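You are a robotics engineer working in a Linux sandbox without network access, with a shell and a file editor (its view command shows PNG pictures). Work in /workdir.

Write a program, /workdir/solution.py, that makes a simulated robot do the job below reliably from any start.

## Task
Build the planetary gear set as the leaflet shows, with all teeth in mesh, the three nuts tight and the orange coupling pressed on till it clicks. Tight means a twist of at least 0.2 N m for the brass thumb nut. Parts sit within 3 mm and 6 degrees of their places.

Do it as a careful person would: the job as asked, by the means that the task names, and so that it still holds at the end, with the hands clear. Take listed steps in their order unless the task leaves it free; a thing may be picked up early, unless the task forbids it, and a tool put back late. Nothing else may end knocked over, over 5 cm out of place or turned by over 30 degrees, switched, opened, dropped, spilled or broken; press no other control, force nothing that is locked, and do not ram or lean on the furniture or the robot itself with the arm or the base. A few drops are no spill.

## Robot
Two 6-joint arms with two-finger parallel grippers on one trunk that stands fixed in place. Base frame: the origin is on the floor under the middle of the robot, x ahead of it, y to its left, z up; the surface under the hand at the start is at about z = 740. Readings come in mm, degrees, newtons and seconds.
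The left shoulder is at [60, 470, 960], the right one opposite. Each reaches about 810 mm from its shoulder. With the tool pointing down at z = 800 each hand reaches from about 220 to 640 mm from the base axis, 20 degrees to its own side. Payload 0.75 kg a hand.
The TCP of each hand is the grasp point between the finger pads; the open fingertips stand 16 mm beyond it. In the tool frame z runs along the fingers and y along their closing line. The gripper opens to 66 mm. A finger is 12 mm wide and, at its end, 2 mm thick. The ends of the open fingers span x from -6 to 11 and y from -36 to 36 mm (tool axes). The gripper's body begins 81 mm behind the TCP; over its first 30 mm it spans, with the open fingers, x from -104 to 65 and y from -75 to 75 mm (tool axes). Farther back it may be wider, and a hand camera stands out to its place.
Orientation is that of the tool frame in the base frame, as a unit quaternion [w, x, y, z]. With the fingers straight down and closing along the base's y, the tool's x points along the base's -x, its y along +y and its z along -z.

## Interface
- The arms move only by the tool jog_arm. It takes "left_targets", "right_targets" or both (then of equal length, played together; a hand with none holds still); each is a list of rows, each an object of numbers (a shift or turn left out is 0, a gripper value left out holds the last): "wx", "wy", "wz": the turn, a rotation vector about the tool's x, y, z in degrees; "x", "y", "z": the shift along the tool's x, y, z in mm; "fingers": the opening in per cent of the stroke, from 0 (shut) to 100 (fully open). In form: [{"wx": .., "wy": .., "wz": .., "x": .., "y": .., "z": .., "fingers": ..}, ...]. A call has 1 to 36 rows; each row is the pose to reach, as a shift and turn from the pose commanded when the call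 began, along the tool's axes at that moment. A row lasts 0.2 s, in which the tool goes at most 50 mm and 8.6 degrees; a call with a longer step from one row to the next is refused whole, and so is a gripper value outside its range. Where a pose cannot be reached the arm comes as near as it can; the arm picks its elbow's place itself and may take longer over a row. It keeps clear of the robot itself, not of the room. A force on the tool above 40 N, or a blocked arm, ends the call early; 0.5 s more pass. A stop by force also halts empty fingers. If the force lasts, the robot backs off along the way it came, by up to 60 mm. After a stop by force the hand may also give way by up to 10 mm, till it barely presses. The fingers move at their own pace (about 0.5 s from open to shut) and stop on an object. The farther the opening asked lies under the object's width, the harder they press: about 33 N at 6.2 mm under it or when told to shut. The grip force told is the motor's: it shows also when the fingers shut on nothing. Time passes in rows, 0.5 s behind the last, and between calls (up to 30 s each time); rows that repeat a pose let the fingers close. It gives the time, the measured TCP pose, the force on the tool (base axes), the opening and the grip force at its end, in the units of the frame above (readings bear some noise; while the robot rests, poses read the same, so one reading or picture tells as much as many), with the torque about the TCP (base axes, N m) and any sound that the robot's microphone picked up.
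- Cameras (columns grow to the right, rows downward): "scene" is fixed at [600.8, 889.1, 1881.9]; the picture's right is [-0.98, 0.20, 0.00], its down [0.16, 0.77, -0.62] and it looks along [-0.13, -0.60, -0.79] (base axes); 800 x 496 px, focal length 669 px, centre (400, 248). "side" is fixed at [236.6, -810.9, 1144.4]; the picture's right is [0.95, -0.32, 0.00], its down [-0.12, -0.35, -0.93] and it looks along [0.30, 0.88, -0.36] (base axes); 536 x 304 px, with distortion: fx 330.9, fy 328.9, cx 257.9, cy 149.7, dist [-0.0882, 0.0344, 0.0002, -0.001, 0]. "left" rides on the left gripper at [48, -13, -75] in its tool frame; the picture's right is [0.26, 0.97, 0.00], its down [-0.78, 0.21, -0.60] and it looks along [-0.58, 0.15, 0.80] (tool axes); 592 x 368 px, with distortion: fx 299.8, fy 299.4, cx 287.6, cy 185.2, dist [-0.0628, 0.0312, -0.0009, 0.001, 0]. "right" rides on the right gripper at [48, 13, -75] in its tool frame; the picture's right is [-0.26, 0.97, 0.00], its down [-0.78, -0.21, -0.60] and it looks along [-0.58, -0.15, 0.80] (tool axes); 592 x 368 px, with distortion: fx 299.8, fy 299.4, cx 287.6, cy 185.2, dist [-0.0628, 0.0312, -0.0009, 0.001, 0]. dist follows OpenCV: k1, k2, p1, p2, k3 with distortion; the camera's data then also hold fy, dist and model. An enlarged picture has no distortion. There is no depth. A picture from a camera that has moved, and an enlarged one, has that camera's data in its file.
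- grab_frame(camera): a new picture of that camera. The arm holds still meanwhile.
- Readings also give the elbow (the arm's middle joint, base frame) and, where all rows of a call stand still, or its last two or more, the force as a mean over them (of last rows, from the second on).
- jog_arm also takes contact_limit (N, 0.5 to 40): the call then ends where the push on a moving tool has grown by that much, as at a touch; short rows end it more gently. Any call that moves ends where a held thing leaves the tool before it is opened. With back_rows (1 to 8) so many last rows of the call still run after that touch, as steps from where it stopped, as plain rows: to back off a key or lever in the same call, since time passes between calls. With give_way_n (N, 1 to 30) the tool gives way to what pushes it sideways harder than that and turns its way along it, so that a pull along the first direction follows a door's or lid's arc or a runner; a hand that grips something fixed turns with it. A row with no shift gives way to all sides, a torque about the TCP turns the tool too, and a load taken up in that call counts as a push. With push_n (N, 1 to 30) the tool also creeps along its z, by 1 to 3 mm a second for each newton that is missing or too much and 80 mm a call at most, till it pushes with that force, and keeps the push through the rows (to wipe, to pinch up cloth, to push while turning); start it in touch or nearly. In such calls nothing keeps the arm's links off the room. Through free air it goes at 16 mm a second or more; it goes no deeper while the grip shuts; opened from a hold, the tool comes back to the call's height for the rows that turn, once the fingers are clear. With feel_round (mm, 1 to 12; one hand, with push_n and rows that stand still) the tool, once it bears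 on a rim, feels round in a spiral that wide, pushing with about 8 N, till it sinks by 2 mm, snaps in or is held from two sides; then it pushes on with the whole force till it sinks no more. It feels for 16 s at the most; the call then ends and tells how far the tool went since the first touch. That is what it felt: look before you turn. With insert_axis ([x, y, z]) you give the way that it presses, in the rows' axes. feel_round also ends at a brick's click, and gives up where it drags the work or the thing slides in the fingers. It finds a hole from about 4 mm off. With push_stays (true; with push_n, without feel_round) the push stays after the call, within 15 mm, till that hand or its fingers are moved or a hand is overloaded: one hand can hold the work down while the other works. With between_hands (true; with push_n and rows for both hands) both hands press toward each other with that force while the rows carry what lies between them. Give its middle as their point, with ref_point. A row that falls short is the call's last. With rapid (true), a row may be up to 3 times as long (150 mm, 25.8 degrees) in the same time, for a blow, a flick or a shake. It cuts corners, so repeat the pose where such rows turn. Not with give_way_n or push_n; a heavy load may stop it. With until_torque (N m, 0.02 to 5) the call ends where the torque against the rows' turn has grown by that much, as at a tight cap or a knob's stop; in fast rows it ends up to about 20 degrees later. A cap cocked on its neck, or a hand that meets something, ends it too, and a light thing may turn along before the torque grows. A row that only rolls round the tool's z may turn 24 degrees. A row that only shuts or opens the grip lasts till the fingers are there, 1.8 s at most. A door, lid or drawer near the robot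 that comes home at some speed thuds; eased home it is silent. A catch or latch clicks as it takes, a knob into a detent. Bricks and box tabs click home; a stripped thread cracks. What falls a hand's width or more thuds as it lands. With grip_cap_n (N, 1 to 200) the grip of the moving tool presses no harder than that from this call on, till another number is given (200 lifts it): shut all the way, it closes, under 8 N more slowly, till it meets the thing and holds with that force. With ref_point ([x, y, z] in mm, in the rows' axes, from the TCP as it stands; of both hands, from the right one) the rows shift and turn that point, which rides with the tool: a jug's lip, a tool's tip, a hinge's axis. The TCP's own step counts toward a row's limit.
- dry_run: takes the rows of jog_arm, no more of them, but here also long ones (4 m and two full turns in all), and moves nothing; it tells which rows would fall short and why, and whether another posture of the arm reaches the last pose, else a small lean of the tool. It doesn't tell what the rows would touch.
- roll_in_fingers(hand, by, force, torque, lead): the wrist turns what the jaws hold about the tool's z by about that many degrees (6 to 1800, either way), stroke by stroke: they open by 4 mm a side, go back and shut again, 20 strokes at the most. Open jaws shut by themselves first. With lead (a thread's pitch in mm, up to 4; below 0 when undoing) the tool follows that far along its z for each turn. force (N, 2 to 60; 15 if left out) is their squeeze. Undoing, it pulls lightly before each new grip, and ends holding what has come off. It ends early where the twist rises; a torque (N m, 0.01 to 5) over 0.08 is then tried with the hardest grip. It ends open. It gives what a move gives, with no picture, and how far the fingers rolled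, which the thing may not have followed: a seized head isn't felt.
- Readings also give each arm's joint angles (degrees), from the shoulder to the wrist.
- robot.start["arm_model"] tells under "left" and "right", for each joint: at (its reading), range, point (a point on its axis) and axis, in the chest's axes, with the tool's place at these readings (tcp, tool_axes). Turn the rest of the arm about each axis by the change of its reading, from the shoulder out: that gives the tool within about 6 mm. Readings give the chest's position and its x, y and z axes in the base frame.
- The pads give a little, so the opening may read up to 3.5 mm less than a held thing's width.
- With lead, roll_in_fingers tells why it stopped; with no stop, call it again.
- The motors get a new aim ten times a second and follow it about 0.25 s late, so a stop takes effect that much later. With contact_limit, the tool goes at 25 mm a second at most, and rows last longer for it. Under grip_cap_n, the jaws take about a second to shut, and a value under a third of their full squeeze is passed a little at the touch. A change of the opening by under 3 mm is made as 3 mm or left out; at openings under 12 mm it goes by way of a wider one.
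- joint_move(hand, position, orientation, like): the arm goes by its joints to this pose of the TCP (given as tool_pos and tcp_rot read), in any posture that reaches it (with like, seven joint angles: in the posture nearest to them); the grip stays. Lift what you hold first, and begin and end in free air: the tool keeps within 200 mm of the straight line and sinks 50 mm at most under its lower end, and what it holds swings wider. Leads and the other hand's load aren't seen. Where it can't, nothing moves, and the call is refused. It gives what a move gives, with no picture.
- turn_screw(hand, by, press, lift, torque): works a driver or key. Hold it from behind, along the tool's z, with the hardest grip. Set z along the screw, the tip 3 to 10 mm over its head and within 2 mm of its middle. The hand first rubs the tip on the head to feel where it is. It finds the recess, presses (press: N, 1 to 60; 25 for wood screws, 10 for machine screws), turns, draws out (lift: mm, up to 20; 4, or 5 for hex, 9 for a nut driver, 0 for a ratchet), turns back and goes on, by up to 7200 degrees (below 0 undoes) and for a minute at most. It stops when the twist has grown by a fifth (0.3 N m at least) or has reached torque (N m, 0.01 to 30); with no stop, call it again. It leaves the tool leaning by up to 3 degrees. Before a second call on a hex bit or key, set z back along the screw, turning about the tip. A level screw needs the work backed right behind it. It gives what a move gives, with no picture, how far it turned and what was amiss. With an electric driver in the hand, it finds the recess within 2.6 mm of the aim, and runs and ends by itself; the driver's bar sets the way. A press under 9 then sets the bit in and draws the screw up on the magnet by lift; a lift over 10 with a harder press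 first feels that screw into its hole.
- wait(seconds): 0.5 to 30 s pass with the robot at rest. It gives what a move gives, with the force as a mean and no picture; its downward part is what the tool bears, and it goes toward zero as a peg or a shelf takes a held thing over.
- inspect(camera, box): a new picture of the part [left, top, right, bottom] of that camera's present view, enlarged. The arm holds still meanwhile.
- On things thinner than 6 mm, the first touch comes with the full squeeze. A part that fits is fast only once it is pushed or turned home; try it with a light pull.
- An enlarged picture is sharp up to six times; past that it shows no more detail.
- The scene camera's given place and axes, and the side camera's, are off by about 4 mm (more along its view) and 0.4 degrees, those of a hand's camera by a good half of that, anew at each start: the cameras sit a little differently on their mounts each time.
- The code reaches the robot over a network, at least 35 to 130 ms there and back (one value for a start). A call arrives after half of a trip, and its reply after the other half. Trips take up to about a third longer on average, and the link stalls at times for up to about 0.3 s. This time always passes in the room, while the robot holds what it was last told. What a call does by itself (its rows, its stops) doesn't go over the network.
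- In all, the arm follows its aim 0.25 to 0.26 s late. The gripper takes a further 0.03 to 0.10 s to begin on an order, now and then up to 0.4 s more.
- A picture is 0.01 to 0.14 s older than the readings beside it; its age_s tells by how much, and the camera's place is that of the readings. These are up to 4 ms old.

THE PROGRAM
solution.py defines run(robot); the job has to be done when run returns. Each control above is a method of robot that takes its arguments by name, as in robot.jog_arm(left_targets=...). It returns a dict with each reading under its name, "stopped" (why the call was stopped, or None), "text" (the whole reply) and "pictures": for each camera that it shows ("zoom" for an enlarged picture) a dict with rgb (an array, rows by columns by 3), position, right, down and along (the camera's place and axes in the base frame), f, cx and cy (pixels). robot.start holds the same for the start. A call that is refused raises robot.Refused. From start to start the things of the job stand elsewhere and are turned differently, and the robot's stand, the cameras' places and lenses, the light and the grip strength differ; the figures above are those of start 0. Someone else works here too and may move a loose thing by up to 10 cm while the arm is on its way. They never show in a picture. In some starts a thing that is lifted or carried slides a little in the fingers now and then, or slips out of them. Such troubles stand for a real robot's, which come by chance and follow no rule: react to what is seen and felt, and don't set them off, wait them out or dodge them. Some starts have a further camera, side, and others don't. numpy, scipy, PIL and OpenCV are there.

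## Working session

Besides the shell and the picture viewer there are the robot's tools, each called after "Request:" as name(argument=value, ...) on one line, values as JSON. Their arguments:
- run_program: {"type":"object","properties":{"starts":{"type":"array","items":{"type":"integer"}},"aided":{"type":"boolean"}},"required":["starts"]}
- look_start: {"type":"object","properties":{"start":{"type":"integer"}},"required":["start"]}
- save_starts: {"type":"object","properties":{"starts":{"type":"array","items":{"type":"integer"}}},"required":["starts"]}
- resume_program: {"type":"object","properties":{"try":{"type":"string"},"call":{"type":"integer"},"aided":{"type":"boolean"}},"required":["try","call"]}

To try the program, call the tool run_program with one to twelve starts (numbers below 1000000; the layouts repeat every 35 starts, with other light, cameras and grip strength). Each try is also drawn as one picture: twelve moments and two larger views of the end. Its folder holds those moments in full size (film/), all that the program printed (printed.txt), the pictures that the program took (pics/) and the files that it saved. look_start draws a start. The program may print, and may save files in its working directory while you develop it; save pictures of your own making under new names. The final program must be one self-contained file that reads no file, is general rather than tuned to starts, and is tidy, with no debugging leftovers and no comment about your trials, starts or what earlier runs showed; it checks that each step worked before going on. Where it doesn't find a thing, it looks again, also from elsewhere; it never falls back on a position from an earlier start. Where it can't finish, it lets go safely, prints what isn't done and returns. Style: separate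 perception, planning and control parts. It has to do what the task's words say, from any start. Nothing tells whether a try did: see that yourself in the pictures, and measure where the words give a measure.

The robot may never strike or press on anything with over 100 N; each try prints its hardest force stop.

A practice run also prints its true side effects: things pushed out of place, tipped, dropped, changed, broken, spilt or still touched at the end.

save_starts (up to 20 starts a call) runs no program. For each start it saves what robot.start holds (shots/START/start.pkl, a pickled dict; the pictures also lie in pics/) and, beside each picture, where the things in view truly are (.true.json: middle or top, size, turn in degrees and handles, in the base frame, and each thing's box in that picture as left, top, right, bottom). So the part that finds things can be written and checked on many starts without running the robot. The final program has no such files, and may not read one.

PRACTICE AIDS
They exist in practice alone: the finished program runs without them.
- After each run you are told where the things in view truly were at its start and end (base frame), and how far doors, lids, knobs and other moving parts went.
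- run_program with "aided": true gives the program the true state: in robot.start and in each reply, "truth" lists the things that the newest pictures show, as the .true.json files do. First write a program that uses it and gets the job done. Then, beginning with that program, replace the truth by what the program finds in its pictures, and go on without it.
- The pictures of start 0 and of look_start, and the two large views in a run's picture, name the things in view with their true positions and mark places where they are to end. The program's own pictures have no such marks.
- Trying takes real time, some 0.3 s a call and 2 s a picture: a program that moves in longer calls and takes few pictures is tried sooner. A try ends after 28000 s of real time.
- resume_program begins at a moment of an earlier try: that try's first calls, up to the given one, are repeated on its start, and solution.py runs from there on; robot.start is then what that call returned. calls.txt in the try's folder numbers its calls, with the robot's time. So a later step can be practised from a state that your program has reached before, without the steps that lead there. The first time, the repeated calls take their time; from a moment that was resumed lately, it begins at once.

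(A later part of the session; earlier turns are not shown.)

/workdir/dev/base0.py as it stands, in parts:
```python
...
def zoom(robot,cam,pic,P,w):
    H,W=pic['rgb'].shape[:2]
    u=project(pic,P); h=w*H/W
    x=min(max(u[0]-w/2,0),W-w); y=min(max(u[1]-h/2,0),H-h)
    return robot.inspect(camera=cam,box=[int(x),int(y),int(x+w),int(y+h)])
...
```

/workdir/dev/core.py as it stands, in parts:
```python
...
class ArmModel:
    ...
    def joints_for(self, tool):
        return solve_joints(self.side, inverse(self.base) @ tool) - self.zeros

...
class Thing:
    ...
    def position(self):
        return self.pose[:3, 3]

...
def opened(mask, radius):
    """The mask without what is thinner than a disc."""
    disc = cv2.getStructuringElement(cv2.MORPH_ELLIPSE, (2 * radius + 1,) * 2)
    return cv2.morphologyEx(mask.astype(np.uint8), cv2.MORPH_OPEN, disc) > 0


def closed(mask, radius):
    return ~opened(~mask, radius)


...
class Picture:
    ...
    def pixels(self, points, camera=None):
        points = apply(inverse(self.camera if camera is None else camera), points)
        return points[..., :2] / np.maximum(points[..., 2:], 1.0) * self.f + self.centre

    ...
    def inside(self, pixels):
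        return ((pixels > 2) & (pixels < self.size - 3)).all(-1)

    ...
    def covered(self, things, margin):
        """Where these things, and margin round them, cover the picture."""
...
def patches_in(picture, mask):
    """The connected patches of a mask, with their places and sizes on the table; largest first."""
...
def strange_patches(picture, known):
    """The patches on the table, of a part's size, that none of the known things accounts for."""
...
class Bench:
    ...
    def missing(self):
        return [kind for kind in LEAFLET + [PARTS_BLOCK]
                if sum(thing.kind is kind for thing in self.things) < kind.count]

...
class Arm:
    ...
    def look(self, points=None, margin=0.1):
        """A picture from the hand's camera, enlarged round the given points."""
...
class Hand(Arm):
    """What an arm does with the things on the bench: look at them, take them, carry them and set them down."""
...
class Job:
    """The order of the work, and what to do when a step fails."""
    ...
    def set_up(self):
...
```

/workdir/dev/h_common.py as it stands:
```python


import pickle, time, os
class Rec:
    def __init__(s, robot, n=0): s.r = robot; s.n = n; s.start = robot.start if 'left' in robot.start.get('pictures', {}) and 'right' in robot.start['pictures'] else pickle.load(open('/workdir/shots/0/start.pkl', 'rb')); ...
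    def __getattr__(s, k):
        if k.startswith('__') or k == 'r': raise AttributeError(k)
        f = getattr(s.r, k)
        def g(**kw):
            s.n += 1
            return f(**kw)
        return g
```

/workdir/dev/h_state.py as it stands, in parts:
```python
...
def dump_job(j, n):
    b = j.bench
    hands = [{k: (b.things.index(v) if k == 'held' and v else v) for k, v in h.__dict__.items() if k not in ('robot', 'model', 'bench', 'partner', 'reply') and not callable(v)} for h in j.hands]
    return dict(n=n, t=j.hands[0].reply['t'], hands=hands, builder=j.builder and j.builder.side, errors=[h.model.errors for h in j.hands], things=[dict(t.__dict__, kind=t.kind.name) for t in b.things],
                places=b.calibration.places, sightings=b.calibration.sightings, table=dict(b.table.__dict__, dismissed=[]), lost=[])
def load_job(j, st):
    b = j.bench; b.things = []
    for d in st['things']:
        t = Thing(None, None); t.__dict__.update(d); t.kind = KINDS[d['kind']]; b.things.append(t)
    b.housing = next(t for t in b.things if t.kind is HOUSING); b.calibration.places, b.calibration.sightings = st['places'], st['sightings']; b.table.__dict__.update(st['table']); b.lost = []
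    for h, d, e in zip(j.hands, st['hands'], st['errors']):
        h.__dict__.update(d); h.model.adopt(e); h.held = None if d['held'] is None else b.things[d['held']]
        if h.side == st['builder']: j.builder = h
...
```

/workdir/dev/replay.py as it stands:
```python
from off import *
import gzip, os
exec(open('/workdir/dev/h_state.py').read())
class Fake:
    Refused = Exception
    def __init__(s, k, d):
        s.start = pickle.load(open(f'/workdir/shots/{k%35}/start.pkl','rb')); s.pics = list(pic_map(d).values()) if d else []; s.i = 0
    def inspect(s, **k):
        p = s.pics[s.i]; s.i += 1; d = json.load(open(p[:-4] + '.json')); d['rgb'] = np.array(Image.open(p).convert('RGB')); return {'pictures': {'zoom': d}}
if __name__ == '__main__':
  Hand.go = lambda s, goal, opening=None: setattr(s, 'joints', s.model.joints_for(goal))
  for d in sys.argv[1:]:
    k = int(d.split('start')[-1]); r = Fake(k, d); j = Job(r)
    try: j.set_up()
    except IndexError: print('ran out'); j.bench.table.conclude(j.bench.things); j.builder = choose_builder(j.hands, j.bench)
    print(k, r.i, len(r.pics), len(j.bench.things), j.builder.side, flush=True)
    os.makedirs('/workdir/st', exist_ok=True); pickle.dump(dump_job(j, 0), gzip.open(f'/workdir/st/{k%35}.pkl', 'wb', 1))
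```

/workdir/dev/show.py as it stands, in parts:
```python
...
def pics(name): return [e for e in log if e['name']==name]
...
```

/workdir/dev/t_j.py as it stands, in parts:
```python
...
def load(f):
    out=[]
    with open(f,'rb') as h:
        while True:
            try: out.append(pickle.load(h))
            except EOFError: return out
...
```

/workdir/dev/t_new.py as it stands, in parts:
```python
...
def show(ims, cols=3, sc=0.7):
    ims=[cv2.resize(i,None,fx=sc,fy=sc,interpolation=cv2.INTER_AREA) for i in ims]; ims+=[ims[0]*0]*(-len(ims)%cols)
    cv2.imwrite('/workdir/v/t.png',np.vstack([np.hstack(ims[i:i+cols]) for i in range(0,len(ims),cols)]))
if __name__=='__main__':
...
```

```bash
cd /workdir/dev; cat > t_161.py <<'EOF'
from replay import *
import glob
class F(Fake):
    def __init__(s):
        s.start=pickle.load(open('/workdir/shots/161/start.pkl','rb'))
        s.pics=sorted(glob.glob('/workdir/runs/058_start161/pics/*zoom.png'),key=lambda f:int(f.split('/')[-1].split('_')[0])); s.i=0
Hand.go = lambda s, goal, opening=None: setattr(s, 'joints', s.model.joints_for(goal))
r=F(); j=Job(r)
g=Hand.scan.__globals__; old=g['identify']
def ident(bench,wide,close,patch,kinds):
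    t=old(bench,wide,close,patch,kinds)
    print('  ',r.pics[r.i-1].split('/')[-1],patch.spot[:2].round(),round(patch.area),round(patch.radius),t and t.kind.name,flush=True); return t
g['identify']=ident
sp=g['strange_patches']; wides=[]
sc=Hand.scan
def scan(s):
    print('scan',s.side,r.pics[r.i].split('/')[-1],[k.name for k in s.bench.missing()][:4]); wides.append((r.i,s.side)); sc(s)
Hand.scan=scan
j.set_up()
print([(t.kind.name,t.position[:2].round().tolist()) for t in j.bench.things], j.bench.missing(), r.i)
pickle.dump((dump_job(j,0),wides),open('/tmp/j161.pkl','wb'))
EOF
time OMP_NUM_THREADS=1 timeout 500 python t_161.py 2>&1 | tail -100
```

```text
   091_zoom.png [ 588. -117.] 792 26 small bearing
   092_zoom.png [274.  51.] 656 25 thumb nut
   093_zoom.png [291. 117.] 613 34 large bearing
scan right 096_zoom.png ['thumb nut']
scan right 098_zoom.png ['thumb nut']
scan right 102_zoom.png ['thumb nut']
scan right 104_zoom.png ['thumb nut']
scan left 109_zoom.png ['thumb nut']
   110_zoom.png [503. 462.] 959 35 None
   111_zoom.png [327. 207.] 389 19 thumb nut
   112_zoom.png [267. 218.] 380 22 planet gear
   113_zoom.png [262. 303.] 274 21 planet gear
   114_zoom.png [379. 273.] 266 16 bronze bush
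   116_zoom.png [355. 359.] 168 14 None
scan left 118_zoom.png ['thumb nut']
   119_zoom.png [500. 466.] 704 32 None
   120_zoom.png [539. 221.] 509 20 bronze bush
   121_zoom.png [577. 334.] 495 20 bronze bush
   123_zoom.png [561. 157.] 319 18 planet pin
   124_zoom.png [533. 274.] 200 24 None
   125_zoom.png [313. 396.] 174 18 None
   126_zoom.png [356. 361.] 146 13 None
   127_zoom.png [192. 532.] 58 10 None
   128_zoom.png [597. 175.] 56 8 None
   129_zoom.png [193. 562.] 47 8 None
scan left 132_zoom.png ['thumb nut']
   133_zoom.png [532. 279.] 244 27 None
   134_zoom.png [312. 396.] 240 20 None
   135_zoom.png [471. 278.] 217 29 None
   136_zoom.png [354. 362.] 189 16 None
   138_zoom.png [383. 238.] 188 13 planet pin
   139_zoom.png [195. 547.] 162 21 None
   140_zoom.png [601. 177.] 99 8 planet pin
scan left 142_zoom.png ['thumb nut']
   143_zoom.png [503. 464.] 836 32 None
   144_zoom.png [408. 522.] 214 18 planet gear
   145_zoom.png [359. 415.] 179 14 None
   146_zoom.png [314. 395.] 170 16 None
   147_zoom.png [358. 361.] 134 11 None
scan left 150_zoom.png ['thumb nut']
   151_zoom.png [503. 463.] 943 36 None
   152_zoom.png [356. 364.] 365 21 None
   153_zoom.png [474. 289.] 227 38 None
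   154_zoom.png [526. -88.] 128 13 None
scan left 156_zoom.png ['thumb nut']
   157_zoom.png [352. 411.] 299 17 None
   158_zoom.png [827. 318.] 63 8 None
scan left 161_zoom.png ['thumb nut']
scan left 163_zoom.png ['thumb nut']
   164_zoom.png [530. 310.] 600 61 None
scan left 166_zoom.png ['thumb nut']
scan right 171_zoom.png ['thumb nut']
scan right 173_zoom.png ['thumb nut']
   174_zoom.png [ 245. -561.] 10180 104 None
   175_zoom.png [ 251. -616.] 366 43 None
   176_zoom.png [ 203. -617.] 311 27 None
scan right 179_zoom.png ['thumb nut']
scan right 181_zoom.png ['thumb nut']
scan right 183_zoom.png ['thumb nut']
scan right 185_zoom.png ['thumb nut']
scan right 189_zoom.png ['thumb nut']
scan right 191_zoom.png ['thumb nut']
scan right 193_zoom.png ['thumb nut']
scan right 196_zoom.png ['thumb nut']
scan right 198_zoom.png ['thumb nut']
scan right 200_zoom.png ['thumb nut']
scan right 202_zoom.png ['thumb nut']
scan right 205_zoom.png ['thumb nut']
scan right 207_zoom.png ['thumb nut']
scan right 209_zoom.png ['thumb nut']
scan right 212_zoom.png ['thumb nut']
scan right 214_zoom.png ['thumb nut']
   215_zoom.png [ 647. -619.] 98 32 None
scan left 219_zoom.png ['thumb nut']
   220_zoom.png [312. 394.] 226 20 None
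   221_zoom.png [354. 413.] 204 15 None
   222_zoom.png [355. 359.] 176 14 None
   223_zoom.png [535. 274.] 160 24 None
scan left 226_zoom.png ['thumb nut']
   227_zoom.png [501. 465.] 762 34 None
scan left 229_zoom.png ['thumb nut']
   230_zoom.png [353. 362.] 224 18 None
   231_zoom.png [639.  58.] 168 16 None
scan left 233_zoom.png ['thumb nut']
   234_zoom.png [310. 398.] 162 17 planet pin
   235_zoom.png [356. 419.] 154 15 None
   236_zoom.png [536. 271.] 118 17 None
scan left 238_zoom.png ['thumb nut']
   239_zoom.png [501. 464.] 831 32 None
   240_zoom.png [646. 308.] 217 20 None
scan left 243_zoom.png ['thumb nut']
   244_zoom.png [312. 395.] 211 20 None
scan left 246_zoom.png ['thumb nut']
scan left 248_zoom.png ['thumb nut']
scan left 251_zoom.png ['thumb nut']
   252_zoom.png [530. 346.] 954 96 None
scan left 254_zoom.png ['thumb nut']
scan left 256_zoom.png ['thumb nut']
scan left 259_zoom.png ['thumb nut']
[('gear housing', [445.0, 94.0]), ('parts block', [495.0, 344.0]), ('planet carrier', [327.0, 370.0]), ('planet pin', [596.0, 153.0]), ('carrier top', [608.0, -265.0]), ('orange coupling', [494.0, -252.0]), ('housing cover', [311.0, -129.0]), ('ring gear', [470.0, -119.0]), ('sun gear shaft', [275.0, -10.0]), ('small bearing', [590.0, -118.0]), ('thumb nut', [270.0, 51.0]), ('large bearing', [283.0, 118.0]), ('thumb nut', [319.0, 202.0]), ('planet gear', [256.0, 208.0]), ('planet gear', [254.0, 297.0]), ('bronze bush', [378.0, 270.0]), ('bronze bush', [542.0, 218.0]), ('bronze bush', [581.0, 332.0]), ('planet pin', [561.0, 158.0]), ('planet pin', [381.0, 237.0]), ('planet pin', [609.0, 174.0]), ('planet gear', [407.0, 512.0])] [<lib.Kind object at 0x7f1bb18d3850>] 157
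real	1m14.267s
user	1m12.719s
sys	0m0.487s
```

```bash
cd /workdir/dev; cat > t_161b.py <<'EOF'
from replay import *
import glob
st,wides=pickle.load(open('/tmp/j161.pkl','rb'))
class F(Fake):
    def __init__(s):
        s.start=pickle.load(open('/workdir/shots/161/start.pkl','rb'))
        s.pics=sorted(glob.glob('/workdir/runs/058_start161/pics/*zoom.png'),key=lambda f:int(f.split('/')[-1].split('_')[0])); s.i=0
r=F(); j=Job(r); load_job(j,st)
if __name__=='__main__':
  spot=np.array([225,-190,748.]); ims=[]
  for i,side in wides:
    r.i=i; h=[h for h in j.hands if h.side==side][0]; p=h.look()
    px=p.pixels(spot)
    if p.inside(px) and (spot-p.camera[:3,3])@p.camera[:3,2]>50:
        im=p.rgb[:,:,::-1].copy(); cv2.circle(im,tuple(int(v) for v in px),6,(0,0,255),1); cv2.putText(im,r.pics[i].split('/')[-1][:3]+' %d'%i,(4,20),0,0.6,(0,0,255),2); ims.append(cv2.resize(im,(592,368)))
  print(len(ims)); ims=ims[:9]; ims+=[ims[0]*0]*(-len(ims)%3)
  cv2.imwrite('/workdir/v/t.png',np.vstack([np.hstack(ims[i:i+3]) for i in range(0,len(ims),3)]))
EOF
OMP_NUM_THREADS=1 python t_161b.py
```

```text
11
```

View /workdir/v/t.png

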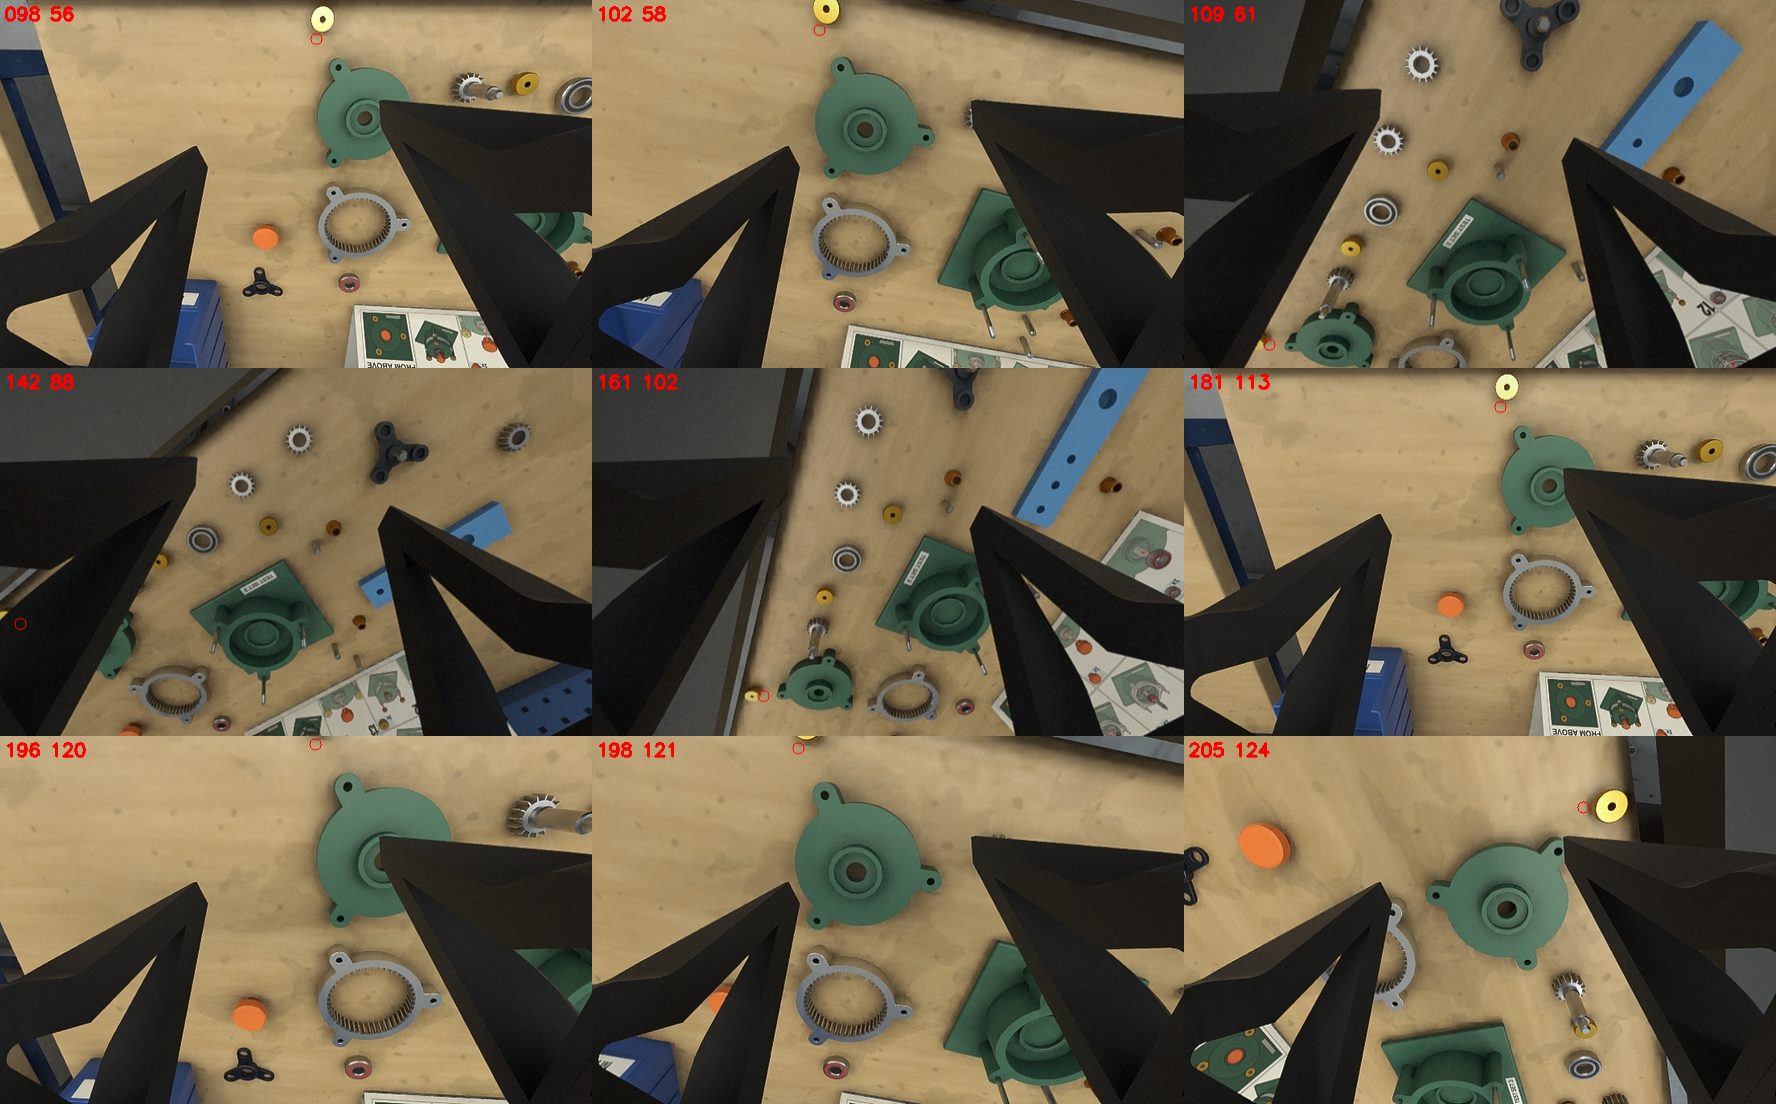

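```bash
cd /workdir/dev; cat > t_161c.py <<'EOF'
from t_161b import *
ims=[]
for i,side in ((56,'right'),(113,'right'),(124,'right'),(102,'left')):
    r.i=i; h=[h for h in j.hands if h.side==side][0]; p=h.look()
    known=j.bench.things
    explained=p.covered(known,5.0)
    mask=opened(closed(p.odd & ~explained & ~p.floor & (p.view_depth > 0), 2), 1)
    im=p.rgb[:,:,::-1].copy(); im[mask]=im[mask]//2+np.uint8([0,0,127]); im[p.floor]=im[p.floor]//2+np.uint8([127,0,0])
    ims.append(cv2.resize(im,(888,552),interpolation=cv2.INTER_NEAREST))
    print(i,p.rgb.shape,[(q.spot[:2].round().tolist(),round(q.area),round(q.radius)) for q in patches_in(p,mask)[:8]])
    print('   ',[(q.spot[:2].round().tolist(),round(q.area),round(q.radius),q.whole) for q in strange_patches(p,known)])
cv2.imwrite('/workdir/v/t.png',np.vstack([np.hstack(ims[:2]),np.hstack(ims[2:])]))
EOF
OMP_NUM_THREADS=1 python t_161c.py
```

```text
56 (373, 592, 3) [([701.0, 21.0], 27581, 152), ([700.0, -377.0], 13422, 100), ([309.0, -536.0], 13271, 142), ([205.0, -127.0], 2867, 235), ([407.0, -614.0], 822, 63), ([195.0, -399.0], 104, 14), ([196.0, -434.0], 81, 11), ([195.0, -418.0], 17, 4)]
    [([701.0, 21.0], 27581, 192, np.False_), ([700.0, -377.0], 13422, 140, np.False_), ([309.0, -536.0], 13271, 182, np.False_)]
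113 (373, 592, 3) [([704.0, 20.0], 28071, 152), ([298.0, -211.0], 16453, 385), ([701.0, -379.0], 13981, 101), ([405.0, -614.0], 815, 64)]
    [([704.0, 20.0], 28071, 192, np.False_), ([701.0, -379.0], 13981, 141, np.False_)]
124 (373, 592, 3) [([174.0, -190.0], 5403, 65), ([196.0, 144.0], 239, 26)]
    [([174.0, -190.0], 5403, 105, np.False_)]
102 (373, 592, 3) [([186.0, 98.0], 13649, 262), ([682.0, 276.0], 7776, 80), ([654.0, -103.0], 756, 31), ([533.0, 293.0], 356, 46), ([356.0, 359.0], 172, 15)]
    [([686.0, 277.0], 7728, 118, np.False_), ([356.0, 359.0], 172, 15, np.True_)]
```

View /workdir/v/t.png

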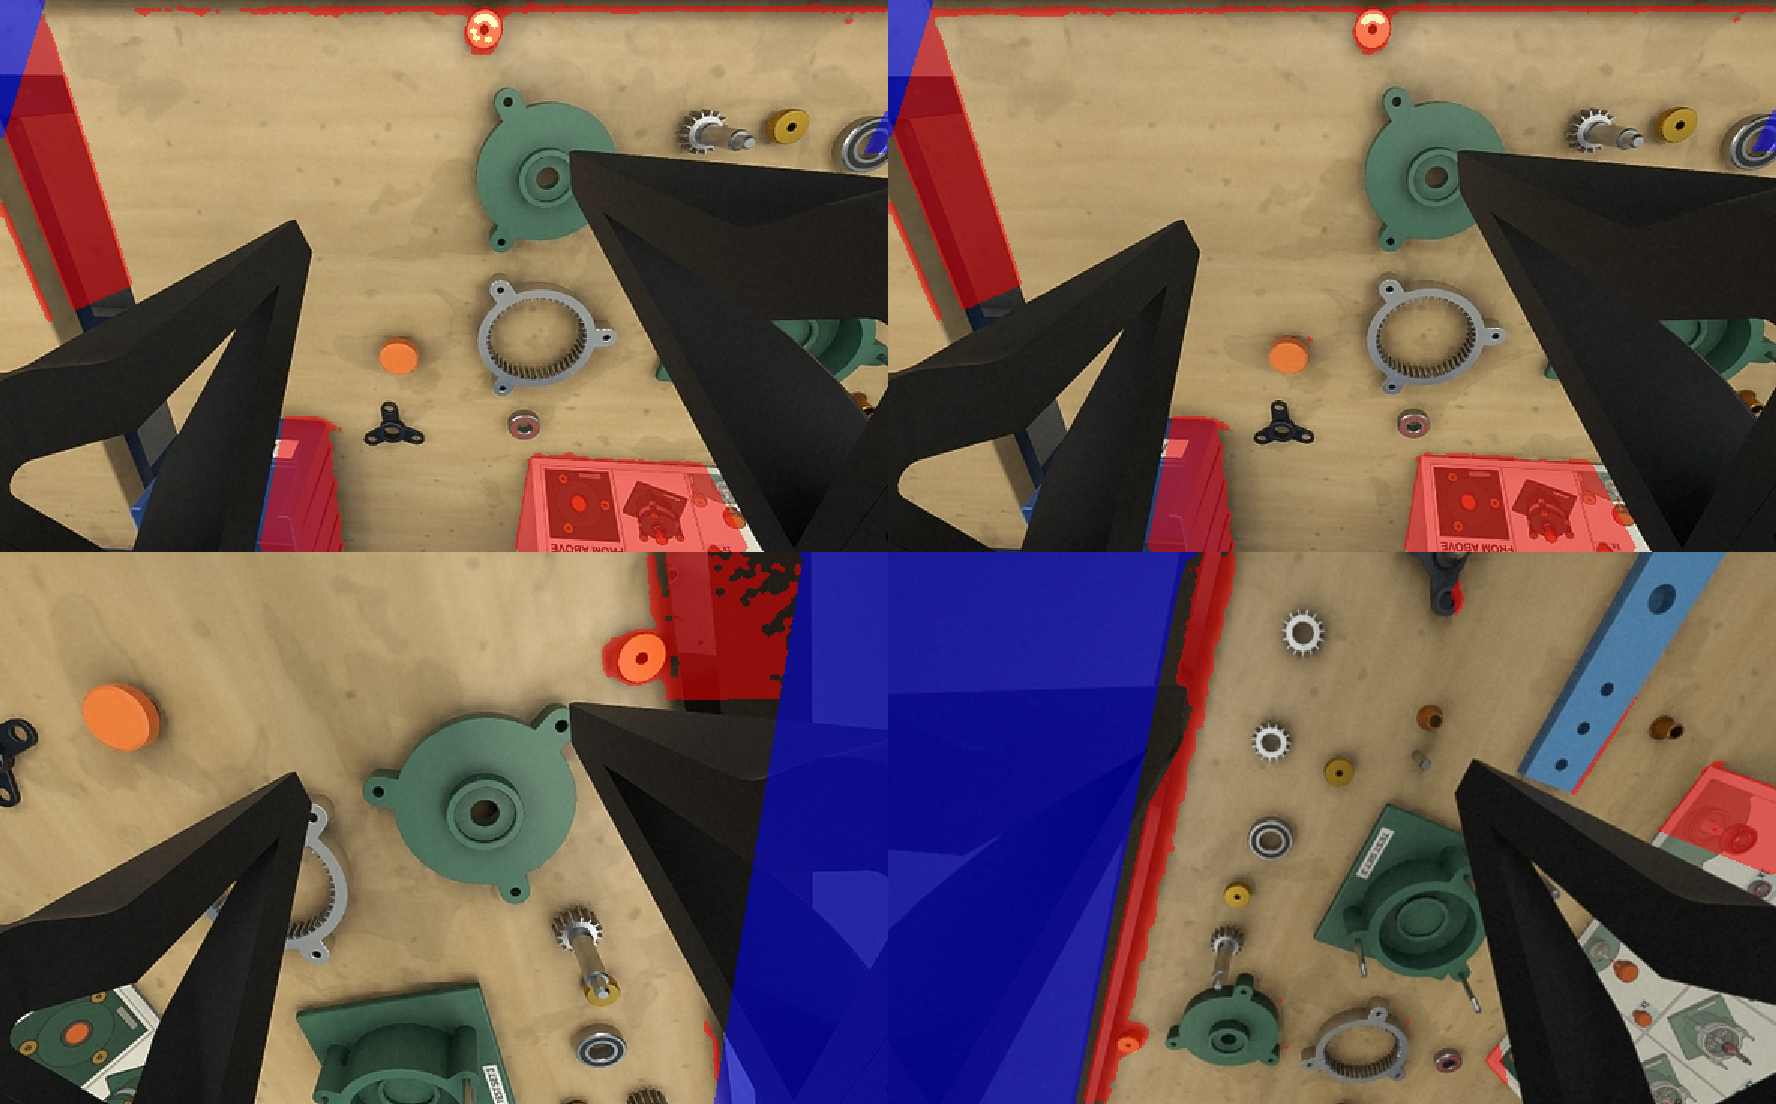

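```bash
cd /workdir; grep -h "identify.*) a[0-9]* r[0-9]* thumb nut" runs/0*_start{21,56,91,126}/log.txt | cut -c1-70 | head -20; echo; grep -h "identify" runs/05*/log.txt | grep -v None | sed -E 's/.*identify \(([0-9]+) (-?[0-9]+)\) a[0-9]+ r[0-9]+ ([a-z ]+) \[.*/\1 \2 \3/' | sort -n | head -24; cat dev/off.py | head -30; ls dev
```

```text
  24   44.2 identify (307 193) a778 r22 thumb nut [0.09, -0.69] | thum
  41   61.1 identify (253 43) a759 r22 thumb nut [0.09, -0.69] | thumb
  93  137.5 identify (274 56) a502 r20 thumb nut [0.08, -0.64] | thumb
  94  137.5 identify (325 206) a336 r19 thumb nut [0.08, -0.67] | thum
  23   43.2 identify (308 192) a795 r23 thumb nut [0.08, -0.66] | thum
  48   65.1 identify (254 47) a923 r25 thumb nut [0.08, -0.63] | thumb
 112  155.3 identify (323 206) a337 r18 thumb nut [0.09, -0.62] | thum
 133  176.6 identify (271 52) a468 r20 thumb nut [0.08, -0.66] | thumb
1282 1913.8 identify (209 -184) a759 r22 thumb nut [0.07, -0.65] | thu
  23   43.6 identify (309 193) a842 r23 thumb nut [0.08, -0.68] | thum
  45   59.6 identify (254 44) a813 r22 thumb nut [0.08, -0.69] | thumb
  78  107.6 identify (274 50) a681 r25 thumb nut [0.01, -0.51] | thumb
  82  116.2 identify (207 -184) a95 r8 thumb nut [-0.1, -0.04] | thumb
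 157  231.4 identify (322 207) a412 r20 thumb nut [0.07, -0.68] | thum
 379  546.2 identify (332 226) a467 r21 thumb nut [0.09, -0.63] | thum

207 -184 thumb nut
209 -184 thumb nut
218 137 large bearing
238 -213 small bearing
238 167 thumb nut
243 -212 small bearing
244 -205 small bearing
245 200 planet gear
245 288 planet gear
246 203 planet gear
247 290 planet gear
251 -32 thumb nut
254 44 thumb nut
254 47 thumb nut
255 327 planet gear
256 -84 thumb nut
256 187 planet pin
256 327 planet gear
257 -87 thumb nut
259 26 small bearing
259 72 thumb nut
260 -10 ring gear
260 302 planet gear
261 240 planet pin
import sys, json, pickle, glob
sys.path.insert(0,'/workdir/dev')
from lib import *
from PIL import Image
def load_pic(path, model, opening=66):
    d = json.load(open(path[:-4] + '.json')); d['rgb'] = np.array(Image.open(path).convert('RGB')); return Picture(d, model, opening)
def load_state(path):
    st = pickle.load(open(path, 'rb')); K = {k.name: k for k in LEAFLET + [HOUSING]}
    models = {s: ArmModel(s) for s in ('left', 'right')}
    for m, e in zip(models.values(), st['errors']): m.adopt(e)
    b = Bench(list(models.values())); b.calibration.places, b.calibration.sightings = st['places'], st['sightings']
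    for d in st['things']:
        t = Thing(None, None); t.__dict__.update(d); t.kind = K[d['kind']]; b.things.append(t)
    b.housing = b.things[0]; return models, b, st
def rectify(pic, frame, z, half=60, res=8):
    g = np.arange(-half, half, 1 / res); X, Y = np.meshgrid(g, -g)
    P = apply(frame, np.dstack([X, Y, X * 0 + z])); return cv2.remap(pic.rgb[:, :, ::-1], pic.pixels(P).astype(np.float32), None, cv2.INTER_CUBIC)
def pic_map(d):
    calls = [int(l.split()[0]) for l in open(d + '/calls.txt') if l.split()[-1] == 'inspect']
    return dict(zip(calls, sorted(glob.glob(d + '/pics/*zoom.png'), key=lambda p: int(p.split('/')[-1].split('_')[0]))))
b.py
base0.py
build.sh
cal.py
core.py
e.py
ed.py
fc.py
fitcore.py
fs.py
fs2.py
fs3.py
h_collect.py
h_common.py
h_main.py
h_opt.py
h_phys.py
h_state.py
h_topple.py
hous.py
hous_fit.pkl
hous_fit2.pkl
keep.py
keep2.py
keep3.py
kin0.py
lg
lib.py
lib_old.py
lint.py
meas.pkl
meas.py
mk.sh
montage.py
mv.py
off.py
p1.py
p_keep.py
ph.py
ph2.py
ph3.py
ph4.py
ph5.py
ph6.py
plan_view.py
plansim.py
plot.py
pp.py
r1.py
r10.py
r2.py
r3.py
r4.py
r5.py
r6.py
r6a.py
r7.py
r8.py
r8a.py
r9.py
replay.py
s1.py
seg
sheet.py
show.py
stats.py
stitch.py
t.py
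t1.py
t2.py
t3.py
t4.py
t5.py
t6.py
t7.py
t8.py
t_161.py
t_161b.py
t_161c.py
t_a.py
t_ca.py
t_ca2.py
t_cp.py
t_cp2.py
t_drop.py
t_ear.py
t_h.py
t_j.py
t_new.py
t_nut.py
t_nut2.py
t_r.py
t_st.py
t_sun.py
t_sun2.py
t_teeth.py
t_teeth2.py
t_tip.py
tile.py
tools.py
wrap.py
wstat.pygrep: runs/0*_start21/log.txt: No such file or directory
```

```bash
cd /workdir; ls; cmp solution.py /tmp/solution_058.py && echo same; diff -r src /tmp/src_058 && echo srcsame; wc -l solution.py; grep -n "def floor" -A32 src/e_fit.py; grep -n "def strange_patches" -A50 src/*.py
```

```text
__pycache__
dev
pics
runs
shots
solution.py
src
src_bak_040
st
start0
v
same
srcsame
2799 solution.py
97:    def floor(self):
98-        """Where the picture looks past the table's front edge."""
99-        bare = opened(~self.odd & ~self.fingers, 3)
100-        table = np.zeros(bare.shape, np.uint8)
101-        if bare.any():
102-            cv2.fillConvexPoly(table, cv2.convexHull(np.argwhere(bare)[:, ::-1].astype(np.int32)), 1)
103-        return (depth_in(table) < 2.5) & (self.on_level(np.indices(self.size).T, TABLE)[..., 0] < 290)
104-
105-    @functools.cached_property
106-    def view_depth(self):
107-        """How many pixels each pixel lies from the fingers and from the picture's border."""
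108-        return depth_in(np.pad(~self.fingers[2:-2, 2:-2], 2))
109-
110-    def sample(self, image, points, camera=None):
111-        pixels = np.clip(np.round(self.pixels(points, camera)), 0, self.size - 1).astype(int)
112-        return image[pixels[..., 1], pixels[..., 0]]
113-
114-    def covered(self, things, margin):
115-        """Where these things, and margin round them, cover the picture."""
116-        mask = np.zeros(self.rgb.shape[:2], np.uint8)
117-        for thing in things:
118-            if (thing.position - self.camera[:3, 3]) @ self.camera[:3, 2] > 50:
119-                for hull in thing.kind.shape.hulls:
120-                    outline = self.hull_of(apply(thing.pose, hull))
121-                    cv2.fillConvexPoly(mask, outline, 1)
122-                    cv2.polylines(mask, [outline], True, 1, int(2 * margin * self.scale(thing.position)) + 1)
123-        return mask > 0
124-
125-    def in_sight(self, points, hiders):
126-        eye = self.camera[:3, 3]
127-        seen = (np.abs(self.pixels(points) - self.size / 2) < self.size).all(1)
128-        seen &= (points - eye) @ self.camera[:3, 2] > 10
129-        for shape, placed in [(self.gripper, self.tool), *hiders]:
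src/g_find.py:23:def strange_patches(picture, known):
src/g_find.py-24-    """The patches on the table, of a part's size, that none of the known things accounts for."""
src/g_find.py-25-    blocks = [thing for thing in known if thing.kind is PARTS_BLOCK]
src/g_find.py-26-    on_block = np.zeros(picture.odd.shape, np.uint8)
src/g_find.py-27-    for block in blocks:
src/g_find.py-28-        cv2.fillConvexPoly(on_block, picture.hull_of(block.crown), 1)
src/g_find.py-29-    on_block = (on_block > 0) & (depth_in(picture.hue[..., 0] > -0.33) > 1.5)
src/g_find.py-30-    explained = picture.covered([thing for thing in known if thing not in blocks], 5.0)
src/g_find.py-31-    explained |= picture.covered(blocks, 5.0) & ~on_block
src/g_find.py-32-    mask = opened(closed(picture.odd & ~explained & ~picture.floor & (picture.view_depth > 0), 2), 1)
src/g_find.py-33-    width = 36 * picture.scale(picture.on_level(picture.size * [0.5, 0.3], TABLE))
src/g_find.py-34-    bulk = mask & (depth_in(depth_in(mask) < width) < 1.5 * width)
src/g_find.py-35-    found = []
src/g_find.py-36-    for patch in patches_in(picture, bulk) + patches_in(picture, mask & ~bulk):
src/g_find.py-37-        rim = (depth_in(~patch.mask) < 4.3) & ~patch.mask
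src/g_find.py-38-        whole = picture.view_depth[rim].min() > 0
src/g_find.py-39-        free = (~picture.odd | explained | picture.floor)[rim].mean()
src/g_find.py-40-        least = 1200 if not whole else 110 if explained[rim].mean() > 0.15 else 35
src/g_find.py-41-        if patch.area > least and patch.radius < 160 and free > 0.45:
src/g_find.py-42-            found.append(patch._replace(radius=patch.radius + (0 if whole else 40), whole=whole))
src/g_find.py-43-    return sorted(found, key=lambda patch: -patch.area)
src/g_find.py-44-
src/g_find.py-45-
src/g_find.py-46-def green_patches(picture):
src/g_find.py-47-    green = (picture.hue[..., 0] < -0.28) & (picture.hue[..., 1] < 0.36) & ~picture.fingers
src/g_find.py-48-    return [patch for patch in patches_in(picture, opened(green, 1)) if patch.area > 2500]
src/g_find.py-49-
src/g_find.py-50-
src/g_find.py-51-def fit_housing(picture, shape, guess, reach, turns=range(0, 360, 5)):
src/g_find.py-52-    """The housing, with what is mounted, in a picture whose camera's place may be off by centimetres and degrees."""
src/g_find.py-53-    def settle(start):
src/g_find.py-54-        return picture.refine(shape, start, looseness((20, 20, 20, 5, 5, 10)), reaches=FAR_REACHES)
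src/g_find.py-55-
src/g_find.py-56-    starts = picture.slide(shape, [guess @ pose(about_z(angle)) for angle in turns], reach, keep=5, grain=2.5)
src/g_find.py-57-    fit = max(map(settle, starts or [guess]), key=merit_of)
src/g_find.py-58-    look_alikes = (0, 120, 240) if len(turns) > 20 else (0,)
src/g_find.py-59-    return max((settle(fit.pose @ pose(about_z(angle))) for angle in look_alikes), key=merit_of)
src/g_find.py-60-
src/g_find.py-61-
src/g_find.py-62-def fit_leaning(picture, kind, housing, spot, reach, levels):
src/g_find.py-63-    """A flat part that has fallen near a spot and leans on something, with its lowest edge near one of the levels."""
src/g_find.py-64-    def settle(start):
src/g_find.py-65-        fit = picture.refine(kind.shape, start, looseness((10, 10, 20, 10, 10, 10)), reaches=FAR_REACHES)
src/g_find.py-66-        x, y, z = fit.pose[:3, 3] - housing.position
src/g_find.py-67-        possible = 0 < z < 140 and (math.hypot(x, y) > 30 or z > kind.seat - 3)     # else it is the housing's outline
src/g_find.py-68-        near = np.linalg.norm((fit.pose[:3, 3] - spot)[:2]) < reach + 25
src/g_find.py-69-        facing = unit((picture.camera - fit.pose)[:3, 3]) @ fit.pose[:3, 2] > 0.35
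src/g_find.py-70-        return fit if possible and near and facing and tilt_of(fit.pose) < 45 else no_fit(start)
src/g_find.py-71-
src/g_find.py-72-    tilts = [np.eye(3)] + [turn(polar(tilt, angle)) for tilt in (16, 32) for angle in range(0, 360, 45)]
src/g_find.py-73-    guesses = [shifted(kind.resting(tilt @ about_z(yaw), spot), UP * level)
```

```bash
cd /workdir; cat dev/t_161c.py; echo ------; cat dev/t_161.py; echo -----; cat dev/replay.py; echo ----; cat dev/build.sh; ls dev | head -100
```

```text
from t_161b import *
ims=[]
for i,side in ((56,'right'),(113,'right'),(124,'right'),(102,'left')):
    r.i=i; h=[h for h in j.hands if h.side==side][0]; p=h.look()
    known=j.bench.things
    explained=p.covered(known,5.0)
    mask=opened(closed(p.odd & ~explained & ~p.floor & (p.view_depth > 0), 2), 1)
    im=p.rgb[:,:,::-1].copy(); im[mask]=im[mask]//2+np.uint8([0,0,127]); im[p.floor]=im[p.floor]//2+np.uint8([127,0,0])
    ims.append(cv2.resize(im,(888,552),interpolation=cv2.INTER_NEAREST))
    print(i,p.rgb.shape,[(q.spot[:2].round().tolist(),round(q.area),round(q.radius)) for q in patches_in(p,mask)[:8]])
    print('   ',[(q.spot[:2].round().tolist(),round(q.area),round(q.radius),q.whole) for q in strange_patches(p,known)])
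cv2.imwrite('/workdir/v/t.png',np.vstack([np.hstack(ims[:2]),np.hstack(ims[2:])]))
------
from replay import *
import glob
class F(Fake):
    def __init__(s):
        s.start=pickle.load(open('/workdir/shots/161/start.pkl','rb'))
        s.pics=sorted(glob.glob('/workdir/runs/058_start161/pics/*zoom.png'),key=lambda f:int(f.split('/')[-1].split('_')[0])); s.i=0
Hand.go = lambda s, goal, opening=None: setattr(s, 'joints', s.model.joints_for(goal))
r=F(); j=Job(r)
g=Hand.scan.__globals__; old=g['identify']
def ident(bench,wide,close,patch,kinds):
    t=old(bench,wide,close,patch,kinds)
    print('  ',r.pics[r.i-1].split('/')[-1],patch.spot[:2].round(),round(patch.area),round(patch.radius),t and t.kind.name,flush=True); return t
g['identify']=ident
sp=g['strange_patches']; wides=[]
sc=Hand.scan
def scan(s):
    print('scan',s.side,r.pics[r.i].split('/')[-1],[k.name for k in s.bench.missing()][:4]); wides.append((r.i,s.side)); sc(s)
Hand.scan=scan
j.set_up()
print([(t.kind.name,t.position[:2].round().tolist()) for t in j.bench.things], j.bench.missing(), r.i)
pickle.dump((dump_job(j,0),wides),open('/tmp/j161.pkl','wb'))
-----
from off import *
import gzip, os
exec(open('/workdir/dev/h_state.py').read())
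class Fake:
    Refused = Exception
    def __init__(s, k, d):
        s.start = pickle.load(open(f'/workdir/shots/{k%35}/start.pkl','rb')); s.pics = list(pic_map(d).values()) if d else []; s.i = 0
    def inspect(s, **k):
        p = s.pics[s.i]; s.i += 1; d = json.load(open(p[:-4] + '.json')); d['rgb'] = np.array(Image.open(p).convert('RGB')); return {'pictures': {'zoom': d}}
if __name__ == '__main__':
  Hand.go = lambda s, goal, opening=None: setattr(s, 'joints', s.model.joints_for(goal))
  for d in sys.argv[1:]:
    k = int(d.split('start')[-1]); r = Fake(k, d); j = Job(r)
    try: j.set_up()
    except IndexError: print('ran out'); j.bench.table.conclude(j.bench.things); j.builder = choose_builder(j.hands, j.bench)
    print(k, r.i, len(r.pics), len(j.bench.things), j.builder.side, flush=True)
    os.makedirs('/workdir/st', exist_ok=True); pickle.dump(dump_job(j, 0), gzip.open(f'/workdir/st/{k%35}.pkl', 'wb', 1))
----
#!/bin/bash
cd /workdir; cat src/*.py > dev/core.py; cat dev/core.py dev/tools.py > dev/lib.py
if [ -n "$1" ]; then (cat dev/lib.py dev/h_common.py; for f in "$@"; do cat dev/$f; done) > solution.py; else cp dev/core.py solution.py; fi
python -m py_compile solution.py && python dev/lint.py solution.py
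b.py
base0.py
build.sh
cal.py
core.py
e.py
ed.py
fc.py
fitcore.py
fs.py
fs2.py
fs3.py
h_collect.py
h_common.py
h_main.py
h_opt.py
h_phys.py
h_state.py
h_topple.py
hous.py
hous_fit.pkl
hous_fit2.pkl
keep.py
keep2.py
keep3.py
kin0.py
lg
lib.py
lib_old.py
lint.py
meas.pkl
meas.py
mk.sh
montage.py
mv.py
off.py
p1.py
p_keep.py
ph.py
ph2.py
ph3.py
ph4.py
ph5.py
ph6.py
plan_view.py
plansim.py
plot.py
pp.py
r1.py
r10.py
r2.py
r3.py
r4.py
r5.py
r6.py
r6a.py
r7.py
r8.py
r8a.py
r9.py
replay.py
s1.py
seg
sheet.py
show.py
stats.py
stitch.py
t.py
t1.py
t2.py
t3.py
t4.py
t5.py
t6.py
t7.py
t8.py
t_161.py
t_161b.py
t_161c.py
t_a.py
t_ca.py
t_ca2.py
t_cp.py
t_cp2.py
t_drop.py
t_ear.py
t_h.py
t_j.py
t_new.py
t_nut.py
t_nut2.py
t_r.py
t_st.py
t_sun.py
t_sun2.py
t_teeth.py
t_teeth2.py
t_tip.py
tile.py
tools.py
```

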